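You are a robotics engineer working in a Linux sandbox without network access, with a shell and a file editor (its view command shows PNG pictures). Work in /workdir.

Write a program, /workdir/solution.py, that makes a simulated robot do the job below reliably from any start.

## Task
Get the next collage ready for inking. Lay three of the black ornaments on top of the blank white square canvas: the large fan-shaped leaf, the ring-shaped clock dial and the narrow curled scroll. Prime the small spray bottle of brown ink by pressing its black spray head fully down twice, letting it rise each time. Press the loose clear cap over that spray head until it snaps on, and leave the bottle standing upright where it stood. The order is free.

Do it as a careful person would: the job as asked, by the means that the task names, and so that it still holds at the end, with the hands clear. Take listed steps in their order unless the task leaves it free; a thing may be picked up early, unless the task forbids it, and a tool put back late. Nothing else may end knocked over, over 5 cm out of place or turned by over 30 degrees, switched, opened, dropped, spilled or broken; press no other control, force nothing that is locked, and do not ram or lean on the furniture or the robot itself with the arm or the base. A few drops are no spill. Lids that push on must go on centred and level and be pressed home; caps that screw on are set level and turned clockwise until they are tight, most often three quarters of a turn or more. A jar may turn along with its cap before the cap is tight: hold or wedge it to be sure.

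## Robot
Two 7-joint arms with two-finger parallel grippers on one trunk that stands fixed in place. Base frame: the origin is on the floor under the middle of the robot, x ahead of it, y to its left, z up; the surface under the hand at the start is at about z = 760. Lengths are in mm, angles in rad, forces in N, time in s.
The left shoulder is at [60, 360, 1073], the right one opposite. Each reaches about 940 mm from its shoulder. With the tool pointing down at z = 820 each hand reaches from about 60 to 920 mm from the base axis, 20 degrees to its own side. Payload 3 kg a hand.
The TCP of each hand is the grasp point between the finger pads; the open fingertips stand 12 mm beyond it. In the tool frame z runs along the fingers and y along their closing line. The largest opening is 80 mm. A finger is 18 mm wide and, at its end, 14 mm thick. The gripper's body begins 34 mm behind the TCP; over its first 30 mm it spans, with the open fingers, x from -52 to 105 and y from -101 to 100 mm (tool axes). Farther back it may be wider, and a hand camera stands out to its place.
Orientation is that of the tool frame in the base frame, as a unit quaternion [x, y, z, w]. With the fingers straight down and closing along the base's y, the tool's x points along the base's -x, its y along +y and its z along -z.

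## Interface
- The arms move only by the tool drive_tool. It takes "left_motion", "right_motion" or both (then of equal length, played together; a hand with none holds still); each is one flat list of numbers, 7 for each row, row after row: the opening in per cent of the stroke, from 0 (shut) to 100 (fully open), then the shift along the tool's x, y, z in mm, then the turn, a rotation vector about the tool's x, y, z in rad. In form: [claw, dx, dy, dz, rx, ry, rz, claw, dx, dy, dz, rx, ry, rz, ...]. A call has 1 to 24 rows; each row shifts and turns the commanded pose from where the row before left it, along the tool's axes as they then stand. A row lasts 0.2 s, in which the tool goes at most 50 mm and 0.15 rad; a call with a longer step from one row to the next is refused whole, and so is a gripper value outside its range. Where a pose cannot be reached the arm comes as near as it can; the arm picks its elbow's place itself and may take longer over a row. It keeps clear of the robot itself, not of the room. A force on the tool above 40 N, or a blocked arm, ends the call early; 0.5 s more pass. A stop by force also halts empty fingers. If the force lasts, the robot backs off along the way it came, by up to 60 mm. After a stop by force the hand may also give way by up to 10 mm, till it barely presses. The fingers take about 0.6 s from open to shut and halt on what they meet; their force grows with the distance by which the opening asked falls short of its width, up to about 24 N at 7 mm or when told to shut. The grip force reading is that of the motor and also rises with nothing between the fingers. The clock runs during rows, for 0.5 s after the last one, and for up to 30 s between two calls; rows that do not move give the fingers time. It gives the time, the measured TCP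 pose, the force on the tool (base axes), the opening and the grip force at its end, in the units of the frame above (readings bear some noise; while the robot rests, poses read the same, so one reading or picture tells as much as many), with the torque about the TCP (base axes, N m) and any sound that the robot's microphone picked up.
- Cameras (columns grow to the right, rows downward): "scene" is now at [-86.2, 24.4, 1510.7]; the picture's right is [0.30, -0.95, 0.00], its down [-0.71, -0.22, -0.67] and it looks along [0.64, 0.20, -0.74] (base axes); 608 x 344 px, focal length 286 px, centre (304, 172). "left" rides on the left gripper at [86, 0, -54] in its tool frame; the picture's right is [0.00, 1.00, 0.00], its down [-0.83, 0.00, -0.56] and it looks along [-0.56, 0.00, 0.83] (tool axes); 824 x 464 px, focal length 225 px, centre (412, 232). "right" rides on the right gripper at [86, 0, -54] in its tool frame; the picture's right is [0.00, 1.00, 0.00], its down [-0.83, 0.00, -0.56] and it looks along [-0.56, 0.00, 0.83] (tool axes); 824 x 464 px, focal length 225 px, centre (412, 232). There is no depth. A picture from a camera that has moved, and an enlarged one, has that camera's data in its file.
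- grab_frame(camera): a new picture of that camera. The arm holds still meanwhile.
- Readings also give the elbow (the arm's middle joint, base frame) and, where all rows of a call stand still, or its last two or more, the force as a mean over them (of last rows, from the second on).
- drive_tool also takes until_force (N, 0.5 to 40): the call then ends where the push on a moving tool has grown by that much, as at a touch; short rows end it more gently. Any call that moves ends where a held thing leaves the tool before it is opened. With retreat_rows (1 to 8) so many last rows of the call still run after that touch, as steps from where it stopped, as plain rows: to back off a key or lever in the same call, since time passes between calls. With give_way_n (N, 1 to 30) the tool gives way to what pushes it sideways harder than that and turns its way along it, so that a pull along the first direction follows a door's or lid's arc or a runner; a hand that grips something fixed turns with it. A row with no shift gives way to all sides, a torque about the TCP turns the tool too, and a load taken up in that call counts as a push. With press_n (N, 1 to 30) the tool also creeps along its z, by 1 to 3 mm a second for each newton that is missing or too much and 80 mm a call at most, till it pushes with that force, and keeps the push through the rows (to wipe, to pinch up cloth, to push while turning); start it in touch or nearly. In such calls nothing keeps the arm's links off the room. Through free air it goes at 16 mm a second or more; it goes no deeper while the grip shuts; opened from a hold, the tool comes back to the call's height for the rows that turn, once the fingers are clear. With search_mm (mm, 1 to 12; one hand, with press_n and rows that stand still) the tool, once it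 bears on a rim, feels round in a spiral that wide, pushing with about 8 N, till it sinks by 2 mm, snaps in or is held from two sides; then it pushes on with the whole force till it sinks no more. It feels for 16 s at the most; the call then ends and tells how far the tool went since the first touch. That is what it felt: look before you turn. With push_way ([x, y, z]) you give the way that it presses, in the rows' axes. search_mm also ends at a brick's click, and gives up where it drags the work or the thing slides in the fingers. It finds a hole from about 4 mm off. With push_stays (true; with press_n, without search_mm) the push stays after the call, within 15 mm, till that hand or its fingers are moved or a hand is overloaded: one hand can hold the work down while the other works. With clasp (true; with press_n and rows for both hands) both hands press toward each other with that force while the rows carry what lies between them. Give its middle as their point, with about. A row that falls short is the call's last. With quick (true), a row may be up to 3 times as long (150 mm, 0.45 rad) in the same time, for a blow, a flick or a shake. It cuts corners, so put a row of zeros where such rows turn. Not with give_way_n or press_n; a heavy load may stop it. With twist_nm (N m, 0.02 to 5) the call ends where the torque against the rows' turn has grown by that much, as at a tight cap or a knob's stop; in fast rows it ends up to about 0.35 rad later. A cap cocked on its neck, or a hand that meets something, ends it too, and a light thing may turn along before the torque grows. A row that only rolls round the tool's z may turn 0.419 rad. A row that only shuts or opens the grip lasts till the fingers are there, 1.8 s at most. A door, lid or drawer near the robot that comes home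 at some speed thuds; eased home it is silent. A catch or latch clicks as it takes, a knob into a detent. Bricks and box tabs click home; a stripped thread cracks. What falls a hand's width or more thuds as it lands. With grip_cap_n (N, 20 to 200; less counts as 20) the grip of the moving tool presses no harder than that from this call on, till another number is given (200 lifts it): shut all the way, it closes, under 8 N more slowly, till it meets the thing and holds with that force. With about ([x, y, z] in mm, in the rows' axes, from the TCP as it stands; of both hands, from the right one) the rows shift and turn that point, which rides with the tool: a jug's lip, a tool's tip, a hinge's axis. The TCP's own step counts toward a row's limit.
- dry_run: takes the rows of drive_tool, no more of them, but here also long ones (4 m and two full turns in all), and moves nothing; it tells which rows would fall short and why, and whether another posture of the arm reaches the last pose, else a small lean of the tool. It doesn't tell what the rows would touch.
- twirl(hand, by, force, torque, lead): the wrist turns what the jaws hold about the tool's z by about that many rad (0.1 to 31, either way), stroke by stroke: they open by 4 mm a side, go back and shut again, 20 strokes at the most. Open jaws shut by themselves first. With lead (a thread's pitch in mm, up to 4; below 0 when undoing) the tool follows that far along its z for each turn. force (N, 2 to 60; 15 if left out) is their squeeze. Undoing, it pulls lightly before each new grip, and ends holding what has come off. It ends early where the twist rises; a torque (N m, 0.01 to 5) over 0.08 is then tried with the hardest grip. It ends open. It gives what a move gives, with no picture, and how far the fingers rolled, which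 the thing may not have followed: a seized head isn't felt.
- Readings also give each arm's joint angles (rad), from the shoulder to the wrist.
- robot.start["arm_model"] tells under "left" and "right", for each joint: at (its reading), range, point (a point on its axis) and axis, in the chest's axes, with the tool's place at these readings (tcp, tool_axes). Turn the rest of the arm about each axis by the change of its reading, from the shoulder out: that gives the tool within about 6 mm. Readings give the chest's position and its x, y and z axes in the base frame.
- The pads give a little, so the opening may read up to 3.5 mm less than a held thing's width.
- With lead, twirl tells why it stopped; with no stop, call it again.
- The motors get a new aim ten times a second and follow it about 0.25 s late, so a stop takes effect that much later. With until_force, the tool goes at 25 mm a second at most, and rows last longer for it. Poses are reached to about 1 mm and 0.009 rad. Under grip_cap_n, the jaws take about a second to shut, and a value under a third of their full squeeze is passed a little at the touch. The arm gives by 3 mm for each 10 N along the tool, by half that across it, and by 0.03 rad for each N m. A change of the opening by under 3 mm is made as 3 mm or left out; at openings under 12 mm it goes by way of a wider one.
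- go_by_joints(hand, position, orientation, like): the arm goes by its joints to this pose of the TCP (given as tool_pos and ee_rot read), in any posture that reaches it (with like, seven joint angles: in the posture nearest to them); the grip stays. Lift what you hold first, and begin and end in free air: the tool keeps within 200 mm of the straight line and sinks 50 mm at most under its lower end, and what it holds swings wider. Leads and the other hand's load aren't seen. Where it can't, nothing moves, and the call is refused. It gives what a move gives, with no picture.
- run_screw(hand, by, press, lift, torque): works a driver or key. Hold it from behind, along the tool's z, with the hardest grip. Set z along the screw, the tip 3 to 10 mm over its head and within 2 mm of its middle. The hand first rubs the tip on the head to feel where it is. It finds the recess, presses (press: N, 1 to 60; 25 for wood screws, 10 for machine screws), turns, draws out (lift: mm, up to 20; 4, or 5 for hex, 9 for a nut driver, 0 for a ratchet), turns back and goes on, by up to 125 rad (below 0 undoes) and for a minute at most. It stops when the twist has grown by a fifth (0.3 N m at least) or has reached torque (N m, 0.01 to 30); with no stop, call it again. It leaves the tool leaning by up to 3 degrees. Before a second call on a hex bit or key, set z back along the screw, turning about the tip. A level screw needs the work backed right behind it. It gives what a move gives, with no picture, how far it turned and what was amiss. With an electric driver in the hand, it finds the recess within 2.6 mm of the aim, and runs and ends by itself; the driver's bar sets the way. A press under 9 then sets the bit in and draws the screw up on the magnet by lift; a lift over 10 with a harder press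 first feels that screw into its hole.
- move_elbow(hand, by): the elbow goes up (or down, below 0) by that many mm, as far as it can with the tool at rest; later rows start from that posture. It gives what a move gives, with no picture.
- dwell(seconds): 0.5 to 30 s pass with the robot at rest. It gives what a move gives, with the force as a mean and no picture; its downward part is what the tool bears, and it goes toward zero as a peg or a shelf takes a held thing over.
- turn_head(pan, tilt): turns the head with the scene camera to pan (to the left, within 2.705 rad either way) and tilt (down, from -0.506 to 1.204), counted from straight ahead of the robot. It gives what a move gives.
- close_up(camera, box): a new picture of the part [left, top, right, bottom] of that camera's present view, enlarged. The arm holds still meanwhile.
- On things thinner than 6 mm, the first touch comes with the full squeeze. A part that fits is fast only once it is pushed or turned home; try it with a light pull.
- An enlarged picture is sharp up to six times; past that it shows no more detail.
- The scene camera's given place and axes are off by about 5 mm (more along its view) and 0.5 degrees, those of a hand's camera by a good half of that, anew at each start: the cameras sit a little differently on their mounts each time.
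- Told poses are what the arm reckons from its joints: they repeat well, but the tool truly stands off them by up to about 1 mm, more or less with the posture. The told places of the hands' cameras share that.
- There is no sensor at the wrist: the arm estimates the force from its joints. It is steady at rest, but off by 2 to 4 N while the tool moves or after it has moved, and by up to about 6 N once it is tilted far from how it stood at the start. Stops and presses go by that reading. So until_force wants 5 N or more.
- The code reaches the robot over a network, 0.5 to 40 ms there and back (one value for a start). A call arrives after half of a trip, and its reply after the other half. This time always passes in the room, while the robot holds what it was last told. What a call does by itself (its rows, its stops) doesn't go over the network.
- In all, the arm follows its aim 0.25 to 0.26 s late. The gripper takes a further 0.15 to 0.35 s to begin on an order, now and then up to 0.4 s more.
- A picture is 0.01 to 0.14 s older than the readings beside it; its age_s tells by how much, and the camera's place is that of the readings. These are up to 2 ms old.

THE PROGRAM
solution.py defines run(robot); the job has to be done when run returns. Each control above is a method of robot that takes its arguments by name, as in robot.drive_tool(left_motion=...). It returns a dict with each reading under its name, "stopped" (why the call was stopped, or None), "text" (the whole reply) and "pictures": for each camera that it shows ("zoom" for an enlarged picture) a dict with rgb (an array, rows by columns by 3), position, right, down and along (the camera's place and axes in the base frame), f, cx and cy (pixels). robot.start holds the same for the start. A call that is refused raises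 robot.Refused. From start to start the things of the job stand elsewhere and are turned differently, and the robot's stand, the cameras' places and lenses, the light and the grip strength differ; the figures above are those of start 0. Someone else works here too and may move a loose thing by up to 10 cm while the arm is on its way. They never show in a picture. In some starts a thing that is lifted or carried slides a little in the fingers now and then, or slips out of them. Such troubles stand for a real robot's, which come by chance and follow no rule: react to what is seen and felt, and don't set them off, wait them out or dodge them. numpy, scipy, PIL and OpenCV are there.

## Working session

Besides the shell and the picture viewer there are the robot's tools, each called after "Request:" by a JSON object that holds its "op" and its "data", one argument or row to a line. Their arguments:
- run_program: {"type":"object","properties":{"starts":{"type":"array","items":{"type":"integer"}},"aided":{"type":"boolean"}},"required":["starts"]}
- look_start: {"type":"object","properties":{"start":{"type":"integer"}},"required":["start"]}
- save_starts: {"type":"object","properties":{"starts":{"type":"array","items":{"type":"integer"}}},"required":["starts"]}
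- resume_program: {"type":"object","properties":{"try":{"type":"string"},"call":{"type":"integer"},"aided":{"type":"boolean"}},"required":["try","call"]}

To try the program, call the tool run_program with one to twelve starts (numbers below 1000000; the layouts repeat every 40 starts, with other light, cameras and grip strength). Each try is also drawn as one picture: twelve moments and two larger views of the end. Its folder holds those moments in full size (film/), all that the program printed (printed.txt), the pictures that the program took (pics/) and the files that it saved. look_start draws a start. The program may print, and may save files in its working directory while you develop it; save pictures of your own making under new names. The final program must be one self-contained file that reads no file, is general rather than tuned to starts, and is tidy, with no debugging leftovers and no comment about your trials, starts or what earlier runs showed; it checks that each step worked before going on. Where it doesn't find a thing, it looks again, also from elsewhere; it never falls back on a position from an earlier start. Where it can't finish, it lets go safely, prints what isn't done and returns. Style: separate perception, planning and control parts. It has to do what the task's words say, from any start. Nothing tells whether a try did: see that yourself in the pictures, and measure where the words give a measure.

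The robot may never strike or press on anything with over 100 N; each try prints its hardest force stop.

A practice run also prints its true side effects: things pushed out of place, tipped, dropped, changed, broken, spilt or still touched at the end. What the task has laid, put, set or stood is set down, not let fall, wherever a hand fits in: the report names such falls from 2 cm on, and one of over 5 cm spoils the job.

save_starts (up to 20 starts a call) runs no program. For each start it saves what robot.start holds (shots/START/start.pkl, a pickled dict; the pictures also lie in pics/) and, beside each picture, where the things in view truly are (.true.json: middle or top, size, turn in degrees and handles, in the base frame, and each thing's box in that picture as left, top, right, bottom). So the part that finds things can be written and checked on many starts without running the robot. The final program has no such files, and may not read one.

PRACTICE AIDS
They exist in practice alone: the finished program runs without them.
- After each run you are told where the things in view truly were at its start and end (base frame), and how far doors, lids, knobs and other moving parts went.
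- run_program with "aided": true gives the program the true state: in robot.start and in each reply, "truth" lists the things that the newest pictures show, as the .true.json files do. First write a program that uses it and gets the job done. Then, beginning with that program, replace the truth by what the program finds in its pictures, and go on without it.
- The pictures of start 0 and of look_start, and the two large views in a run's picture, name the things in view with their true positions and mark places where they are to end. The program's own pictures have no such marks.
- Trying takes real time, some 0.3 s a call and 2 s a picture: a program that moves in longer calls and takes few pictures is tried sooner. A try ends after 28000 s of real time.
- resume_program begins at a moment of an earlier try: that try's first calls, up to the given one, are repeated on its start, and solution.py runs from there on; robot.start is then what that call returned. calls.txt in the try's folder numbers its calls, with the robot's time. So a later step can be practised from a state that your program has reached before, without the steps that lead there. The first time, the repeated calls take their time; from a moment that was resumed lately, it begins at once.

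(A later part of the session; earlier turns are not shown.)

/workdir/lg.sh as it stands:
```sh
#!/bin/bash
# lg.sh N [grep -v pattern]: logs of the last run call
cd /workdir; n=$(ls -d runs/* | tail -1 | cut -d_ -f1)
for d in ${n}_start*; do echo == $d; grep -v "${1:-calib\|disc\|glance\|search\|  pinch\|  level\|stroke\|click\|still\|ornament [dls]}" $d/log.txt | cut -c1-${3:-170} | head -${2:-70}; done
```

```bash
cd /workdir; ./lg.sh
```

```text
== runs/022_start1
137    [truth] brown ink mister clear overcap (390 -170 775) -> (421 -71 914) 0
143 level touch 0.50 0.00
144    [truth] brown ink mister clear overcap (421 -71 914) -> (420 -72 866) 0
144 seat (0.42 -0.29) 0.89
144 mouth (0.14 0 24.50) (0.55 -1.55 24.51) 0.83
150 hook 0.11 -1.14 (-0.46 -0.30 -0.04) 1.20
153 hooked 1.26 7.70
160    !! right (419.70 -69.30 865.10) None (heard: snap)
160 pressed 7.39 17.60 True
201    [truth] brown ink mister clear overcap (420 -72 866) -> (419 -70 856) 0
211 canvas ((364 106 777) 42 0.69) (true (364 106 768) -139 0)
231   lies -15.15 0.03 -202.39 41.22
231 pick dial left (609.90 204.46 772.65) 5.24 0.00 57.58 226.59
237 again ((-0.61 0.05 0) 0.49)
241 touch True (-0 0.24 1.35) 761.70 1.30
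244    !! left (609.50 204.70 778.10) stopped in row 1 (left hand): the held thing left the tool; the commanded pose is now the measured one ()
250 TROUBLE lay the left arm was stopped: stopped in row 1 (left hand): the held thing left the tool; the commanded pose is now the measured one
258   lies -15.67 0.03 -202.69 43.35
258 pick dial left (608.76 206.19 772.13) 5.24 0.00 57.58 228.03
262 again ((-0.14 -0.18 0) 0.47)
266 touch True (-0.06 0.21 2.17) 762.00 1.30
269    !! left (608.70 206.40 774.40) stopped in row 2 (left hand): the held thing left the tool; the commanded pose is now the measured one ()
270 lifted 56.00 33.00
270 place (414.84 103.34 789.30) 5.24 159.94 87.15 830.00
273    [truth] clock dial ornament (608 206 762) -> (415 103 813) 0
273 canvas again ((1 0 0) 0.42) (true (415 103 813) 56 0)
278 down True (-0.54 -0.84 -1.30) 2.20 56.00
286    [truth] clock dial ornament (415 103 813) -> (415 103 778) 0
290   lies 0.48 0.01 10.21 197.48
297   lies -14.99 0.01 -203.48 26.60
297 pick leaf left (681.15 127.91 771.81) 5.06 0.00 62.68 136.25
302 again ((0.17 0.23 0) 0.80)
306 touch True (0.95 -0.41 2.59) 762.10 1.20
311 lifted 62.30 32.90
311 place (315.39 110.67 789.30) 3.32 78.91 81.56 830.00
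315    [truth] acanthus leaf ornament (681 122 764) -> (308 113 813) 0
315 canvas again ((1 1 0) 0.35) (true (308 113 813) 169 0)
319 down True (-0.99 0.83 -1.20) 3.10 62.30
327    [truth] acanthus leaf ornament (308 113 813) -> (308 112 779) 0
331   lies 0.48 0.02 7.84 42.46
338   lies -14.75 0.03 -220.76 209.72
338 pick scroll left (700.11 39.58 772.57) 5.94 0.00 24.39 84.26
345 again ((-0.54 -0.30 0) 0.77)
349 touch True (0.89 0.22 2.13) 762.40 0.40
354 lifted 24.10 26.70
354 place (381.83 162.42 789.30) 5.41 99.64 138.24 830.00
358    [truth] scroll ornament (700 41 763) -> (382 163 814) 0
358 canvas again ((0 1 0) 0.53) (true (382 163 814) -118 0)
363 down True (0.97 -0.42 -1.10) 4.70 23.50
368    [truth] scroll ornament (382 163 814) -> (383 163 779) 0
372   lies 0.17 0.00 10.87 14.62
372 end
== runs/022_start12
129 TROUBLE put_cap_on the cap was moved
152    [truth] brown ink mister clear overcap (390 -120 775) -> (422 -20 914) 0
159 level touch 0.30 -0.10
160    [truth] brown ink mister clear overcap (422 -20 914) -> (420 -19 866) 0
160 seat (-0.02 -0.65) 0.89
160 mouth (-0.19 0 24.60) (-0.67 -0.59 24.60) 0.84
162 hook 0.11 -1.27 (0.17 -0.33 0.02) 1.60
168 hook 0.11 -0.97 (-0.21 0 -0.02) 0.20
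171 hooked 1.23 4.50
180    !! right (420.30 -21.90 864.10) None (heard: snap)
180 pressed 8.49 26.70 True
232    [truth] brown ink mister clear overcap (420 -19 866) -> (419 -22 856) 0
232 canvas ((359 140.50 777) 18 0.68) (true (359 140 768) 107 0)
253   lies -9.22 0.19 -371.51 39.53
253 pick dial left (776.68 208.51 778.58) 0.26 0.00 57.58 68.58
262 again ((-2.33 -1.13 0) 0.25)
266 touch True (0.02 -0.41 -3.78) 762.50 0.80
273 lifted 56.50 26.60
273 place (382.11 185.86 789.30) 0.35 88.17 91.50 830.00
277    [truth] acanthus leaf ornament (681 172 764) -> (592 151 764) 0
277    [truth] clock dial ornament (776 208 768) -> (381 186 816) 11
277    [truth] scroll ornament (700 92 763) -> (639 96 763) 0
277 canvas again ((-2 -1 0) 0.32) (true (381 186 816) -34 11)
281 down True (0.09 -0.16 -1.60) 2.80 56.50
287    [truth] clock dial ornament (381 186 816) -> (381 185 778) 0
291   lies 0.22 0.01 10.53 197.48
305   lies -14.85 0.03 -181.19 56.81
305 pick leaf left (594.77 156.17 771.96) 4.57 0.00 62.68 225.65
311 again ((0.35 -0.08 0) 0.80)
315 touch True (0.23 -0.07 2.84) 762.50 -0.20
321 lifted 62.60 26.20
321 place (334.03 100.84 789.30) 4.54 99.17 38.19 830.00
324    [truth] acanthus leaf ornament (592 151 764) -> (331 93 813) 0
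324 canvas again ((-42 8 0) 0.30) (true (331 93 813) -120 0)
327    [truth] acanthus leaf ornament (331 93 813) -> (354 129 996) 0
327 canvas ((360 140.50 777) 18 0.78) (true (359 140 768) 107 0)
327 place (335.03 100.84 789.30) 4.54 99.90 38.27 1031.50
331    [truth] acanthus leaf ornament (354 129 996) -> (333 95 814) 1
331 canvas again ((-43 9 0) 0.31) (true (333 95 814) -120 1)
333    [truth] acanthus leaf ornament (333 95 814) -> (355 129 995) 1
333 canvas ((360 139.50 777) 18 0.78) (true (359 140 768) 107 0)
333 place (410.14 121.09 789.30) 4.36 145.88 62.90 1030.50
337    [truth] acanthus leaf ornament (355 129 995) -> (406 115 814) 0
337 canvas again ((2 1 0) 0.51) (true (406 115 814) -131 0)
341 down True (0.16 0.41 -1.40) 2.50 62.60
347    [truth] acanthus leaf ornament (406 115 814) -> (406 116 779) 0
351   lies 0.13 0.02 8.53 8.03
365   lies -15.72 0.01 -191.72 209.30
365 pick scroll left (635.74 95.23 771.59) 5.25 0.00 24.39 165.19
370 again ((0.09 -0.12 0) 0.84)
374 touch True (0.56 -0.53 3.21) 762.50 0.90
381 lifted 24.10 26.60
381 place (324.47 83.80 789.30) 5.41 104.41 75.02 910.00
385    [truth] scroll ornament (637 96 763) -> (325 86 813) 1
385 canvas again ((0 -1 0) 0.57) (true (325 86 813) -118 1)
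389 down True (0.53 0.30 1) 0.50 24.10
395    [truth] scroll ornament (325 86 813) -> (325 85 779) 0
399   lies 0.05 0.04 9.31 40.20
399 end
== runs/022_start2
109    !! right (420.90 -67.70 874.80) stopped in row 1 (right hand): the force on the tool passed its limit at 40 N (the readings are from after the stop); the commanded
109 TROUBLE prime the right arm was stopped: stopped in row 1 (right hand): the force on the tool passed its limit at 40 N (the readings are from after the stop); the com
162    [truth] brown ink mister clear overcap (390 -170 775) -> (419 -69 913) 0
168 level touch 0.10 0.80
169    [truth] brown ink mister clear overcap (419 -69 913) -> (420 -69 866) 0
169 seat (-0.33 -1.26) 0.88
169 mouth (0.12 0 24.50) (0.36 1.04 24.50) 0.79
175 hook 0.11 -1.19 (0.34 -0.54 0.05) 1.40
178 hook 0.11 -0.97 (-0.06 -0.18 -0.01) 0.10
182 hooked 1.53 5.40
189    !! right (421.20 -70.20 864.90) None (heard: snap)
189 pressed 7.60 20.70 True
240    [truth] brown ink mister clear overcap (420 -69 866) -> (418 -72 856) 0
240 canvas ((291.50 -9 777) 72 0.85) (true (292 -9 768) 163 0)
261   lies -14.78 0.02 -230.01 35.99
261 pick dial left (606.29 65.95 773.02) 4.97 0.00 57.58 178.54
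267 again ((-0.14 -0.04 0) 0.57)
271 touch True (1.01 -0.35 0.98) 761.70 1.80
274    !! left (605.90 66.10 774.10) stopped in row 2 (left hand): the held thing left the tool; the commanded pose is now the measured one ()
275 lifted 56.00 42.20
275 place (336.86 14.11 789.30) 5.06 105.42 39.92 910.00
279    [truth] clock dial ornament (606 66 763) -> (337 14 813) 0
279 canvas again ((0 1 0) 0.62) (true (337 14 813) -28 0)
283 down True (0.34 -0.41 -1.60) 0.50 56.00
290    [truth] clock dial ornament (337 14 813) -> (337 13 778) 0
295   lies 1.11 0.01 10.06 197.48
303   lies -15.23 0.01 -287.73 27.11
303 pick leaf left (681.63 127.75 771.57) 5.06 0.00 62.68 135.71
307 again ((-0 -0.30 0) 0.85)
311 touch True (0.47 -0.55 2.53) 761.80 0.10
316 lifted 62.80 21.00
316 place (260.83 32.51 789.30) 0.52 48.04 60.42 910.00
321    [truth] acanthus leaf ornament (682 122 764) -> (266 32 815) 0
321 canvas again ((0 0 0) 0.55) (true (266 32 815) 10 0)
324 down False (-0.23 -0.71 -2.40) 4.30 62.80
330    [truth] acanthus leaf ornament (266 32 815) -> (266 33 779) 0
334   lies 0.32 0.01 11.44 19.69
346   lies -14.88 0.02 -326.39 209.92
346 pick scroll left (699.78 40.48 772.47) 5.93 0.00 24.39 84.93
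352 again ((-0.17 -0.02 0) 0.80)
357 touch True (0.82 -0.28 1.43) 761.60 -0.10
362 lifted 23.80 26.60
362 place (318.47 -61.92 789.30) 0.17 34.53 31.72 910.00
366    [truth] scroll ornament (700 42 763) -> (318 -59 815) 1
366 canvas again ((0 0 0) 0.54) (true (318 -59 815) -58 1)
370 down False (0.13 -0.18 -2.30) 4.00 23.80
387    [truth] scroll ornament (318 -59 815) -> (318 -61 779) 0
391   lies -0.46 0.11 12.31 28.87
391 TROUBLE lay the scroll does not lie flat on the canvas
399   lies -0.73 0.08 12.30 28.88
399 end
== runs/022_start9
148    [truth] brown ink mister clear overcap (490 -270 775) -> (521 -170 914) 0
156 level touch -0.10 1.70
157    [truth] brown ink mister clear overcap (521 -170 914) -> (521 -169 866) 0
157 seat (-0.09 -0.86) 0.75
157 mouth (0.76 -0 24.90) (0.93 -0.81 24.90) 0.82
163 hook 0.11 -1.13 (-0.96 -0.55 -0.10) 0.50
169 hook 0.11 -1.04 (0.30 0.46 0.03) -0.40
174 hook 0.11 -1.16 (-1.04 -0.27 -0.09) 1.60
177 hooked 1.14 5.60
187    !! right (519.80 -170.90 865.30) None (heard: snap)
187 pressed 7.60 20.50 True
217    [truth] brown ink mister clear overcap (521 -169 866) -> (519 -171 856) 0
260 canvas ((414 254.50 777) 0 0.82) (true (415 255 768) -1 0)
281   lies -14.56 0.01 -224.78 54.71
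281 pick dial left (684.99 95.99 773.24) 5.06 0.00 57.58 121.29
288 again ((-0.11 -0.15 0) 0.55)
293 touch True (0.71 -0.59 0.96) 761.90 1.30
299 lifted 56.50 38.20
299 place (450 218.50 789.30) 5.06 136.88 323.12 830.00
302    [truth] clock dial ornament (685 96 762) -> (450 218 814) 1
302 canvas again ((0 0 0) 0.45) (true (450 218 814) -64 1)
307 down True (-0.90 0.20 -1.40) 4.80 56.30
313    [truth] clock dial ornament (450 218 814) -> (450 218 778) 0
317   lies 1.47 0.01 9.48 197.48
326   lies -13.68 0.02 -326.01 28.70
326 pick leaf left (780.91 27.80 774.10) 5.06 -0.12 62.68 22.90
333 again ((-0.31 0.38 0) 0.89)
338 touch True (0.49 -0.50 1) 761.81 1.30
343 lifted 63.40 0.20
344 TROUBLE lay the leaf is not in the fingers
356   lies -13.73 0.02 -326.15 28.87
356 pick leaf left (781.07 27.43 773.08) 4.63 0.00 68.36 6.84
362 again ((-0 0.21 0) 0.90)
366 touch True (1.33 -0.13 1.22) 762.00 1.40
370 lifted 67.80 19.00
370 place (378 221.50 789.30) 3.67 68.85 295.81 830.00
374    [truth] acanthus leaf ornament (781 22 764) -> (372 218 815) 0
374 canvas again ((0 0 0) 0.34) (true (372 218 815) -145 0)
378 down True (-1.10 -0.60 -1.30) 2.80 67.80
388    [truth] acanthus leaf ornament (372 218 815) -> (372 219 779) 0
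392   lies 1.38 0.03 7.99 22.64
410   lies -15.38 0.04 -339.78 209.79
410 pick scroll right (798.85 -61.82 773.77) 5.94 -0.24 24.39 35.58
420 again ((-0.07 -0.16 0) 0.63)
424 touch True (1.15 0.92 2.23) 761.91 1.00
434 TROUBLE lay the scroll is not in the fingers
444    [truth] scroll ornament (800 -59 763) -> (809 -64 763) 1
448   lies -15.42 0.01 -348.61 209.94
448 pick scroll right (806.28 -64.28 772.88) 1.30 -0.12 61.57 11.52
458 again ((0.57 -0.01 0) 0.53)
463 touch True (0.22 0.28 2.52) 762.11 2.10
473 TROUBLE lay the scroll is not in the fingers
483    [truth] scroll ornament (809 -64 763) -> (807 -63 770) 19
487   lies -9.58 0.30 -345.83 210.91
487 pick scroll right (805.78 -66.09 779.39) 2.73 0.24 24.39 29.84
493 again ((-3 1.63 0) 0.48)
497 touch True (0.72 0.49 -3.19) 762.11 0.40
507 TROUBLE lay the scroll is not in the fingers
513    [truth] scroll ornament (807 -63 770) -> (818 -66 768) 14
520    !! right (792.30 -74.50 1038.20) None (right hand out of reach, approached as far as the arm can: row 7 (row 7: the arm is stretched; short by 10.0 mm and 0.0 rad)
528    !! right (829.10 -125.30 935.40) None (right hand out of reach, approached as far as the arm can: row 4 (row 4: the arm is stretched; short by 30.0 mm and 0.0 rad)
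580    !! right (836.20 -153 939.10) None (right hand out of reach, approached as far as the arm can: row 11 (row 11: the arm is stretched; short by 24.0 mm and 0.087 rad
581    !! right (827.70 -119.40 937.50) None (right hand out of reach, approached as far as the arm can: row 3 (row 3: the arm is stretched; short by 35.0 mm and 0.035 ra
582    !! right (831.30 -129.50 938) None (right hand out of reach, approached as far as the arm can: row 2 (row 2: the arm is stretched; short by 21.0 mm and 0.017 rad))
598 TROUBLE lay the scroll was not found
601 end
```

```bash
cd /workdir && grep -h 'stroke' runs/022_start{2,9,12}/log.txt | cut -c1-420; grep -h 'still cap' runs/022_*/log.txt | cut -c1-120; echo; awk '$1>=338 && $1<=344 || $1>=424 && $1<=434' runs/022_start9/log.txt | grep pinch;  awk '$1>=270 && $1<=276' runs/022_start2/log.txt | grep pinch; awk '$1>=266 && $1<=273' runs/022_start12/log.txt | grep pinch; grep -n ' 2[67][0-9]\.[0-9] s' runs/022_start12/calls.txt | cut -d: -f2 | tr '\n' ';'
```

```text
91 stroke ((-2.80 0) (-1.70 0) (-0.60 -0.40) (0.10 1.20) (0.10 4.50) (0.40 6) (1.20 7.80) (1.70 10) (2.20 11.30) (2.70 12.80) (3.30 15.60) (3.70 15.60) (4.50 18.10) (5.20 20.10) (5.40 23.80) (5.40 26.30) (5.50 28))
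130 stroke ((-2.80 0) (-1.60 0.10) (-0.40 -0.20) (0 2.80) (0 5.80) (0.50 8) (1 9.50) (1.80 11.40) (2.40 13.30) (2.90 15.80) (3.50 17.20) (4 18.70) (4.30 19.80) (5 21.40) (5.40 24.50) (5.30 23) (5.40 30.70))
95 stroke ((-2.90 0) (-1.90 0.30) (-0.40 0.30) (0.10 3.20) (0 5.30) (0.20 7) (0.90 7.90) (1.60 9.80) (2.30 11.60) (2.60 12.90) (3.20 14.70) (4.10 17) (4.40 18.40) (4.80 19.90) (5.40 22.10) (5.40 25.10) (5.40 28.10) (5.50 32.20))
116 stroke ((-3.80 0) (-2.80 0.20) (-1.40 0.30) (-0.20 0.70) (-0.10 3.60) (0.20 7.40) (0.70 8.90) (1.40 10.60) (1.70 11.50) (2.80 14.10) (3.30 15.40) (3.60 16.80) (4.10 18.40) (4.60 20.60) (5.20 22.10) (5.20 27.80) (5.30 28.10) (5.30 30.20))
92 stroke ((-2.80 0) (-1.80 0.10) (-0.50 0.90) (-0.30 3.40) (-0.10 6.30) (1.20 8.10) (1.70 9.30) (2.50 11) (2.90 11.60) (3.50 13.70) (4.40 15.50) (4.80 16.40) (4.90 19.40) (5 21.80) (5 24.40))
109 stroke ((-2.90 0) (-2.10 0.50) (-0.50 -0.40) (-0.20 1.90) (-0.10 4.60) (0.80 5.80) (1.50 7.90) (2.10 9.70) (2.60 11.20) (3.50 13.20) (4.10 13.90) (4.60 14.10) (5.20 16.70) (5.30 19.90) (5.40 23.10) (5.40 21.80))
129 still cap ((1.37 (0.20 -2)) (0.74 (19.80 63.10)))
129 still cap ((0.88 (19.90 63.20)) (0.68 (-0.40 -1.90)))
141 still cap ((0.91 (-1.20 -2)) (0.68 (-15.20 86.20)))
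153 still cap ((1.01 (-0.90 -2.30)) (0.71 (18.70 62.10)))
136 still cap ((1.05 (-0.90 -1.60)) (0.83 (15.20 64.20)) (0.56 (80.30 22.90)))

339   pinch 64.28 63.20 3.50 762.90 0.70
340   pinch 61.08 62.80 17.10 762.90 0.60
342   pinch 57.88 62.60 22.60 762.90 0.60
425   pinch 25.99 24.80 0.10 763.90 0.90
426   pinch 22.79 21.80 0.20 764.00 1.20
428   pinch 19.59 19.10 0.00 766.00 5.90
429   pinch 16.39 16.20 0.50 766.30 5.70
431   pinch 13.19 13.20 0.50 766.40 5.90
432   pinch 9.99 10.30 0.90 766.40 6.20
273   pinch 59.18 58.00 0.10 761.80 1.30
274   pinch 55.98 56.00 42.00 761.80 1.20
268   pinch 59.18 59.00 0.10 762.70 1.10
270   pinch 55.98 56.50 15.70 762.80 0.90
271   pinch 52.78 56.50 16.40 762.80 1.20
272   pinch 49.58 56.50 26.90 762.80 0.90
175 260.4 s drive_tool;176 261.5 s drive_tool;177 261.5 s close_up;178 263.5 s drive_tool;179 266.3 s drive_tool;180 268.1 s drive_tool;181 269.7 s drive_tool;182 270.6 s drive_tool;183 271.5 s drive_tool;184 273.1 s drive_tool;185 276.6 s drive_tool;186 276.6 s close_up;187 278.4 s drive_tool;
```

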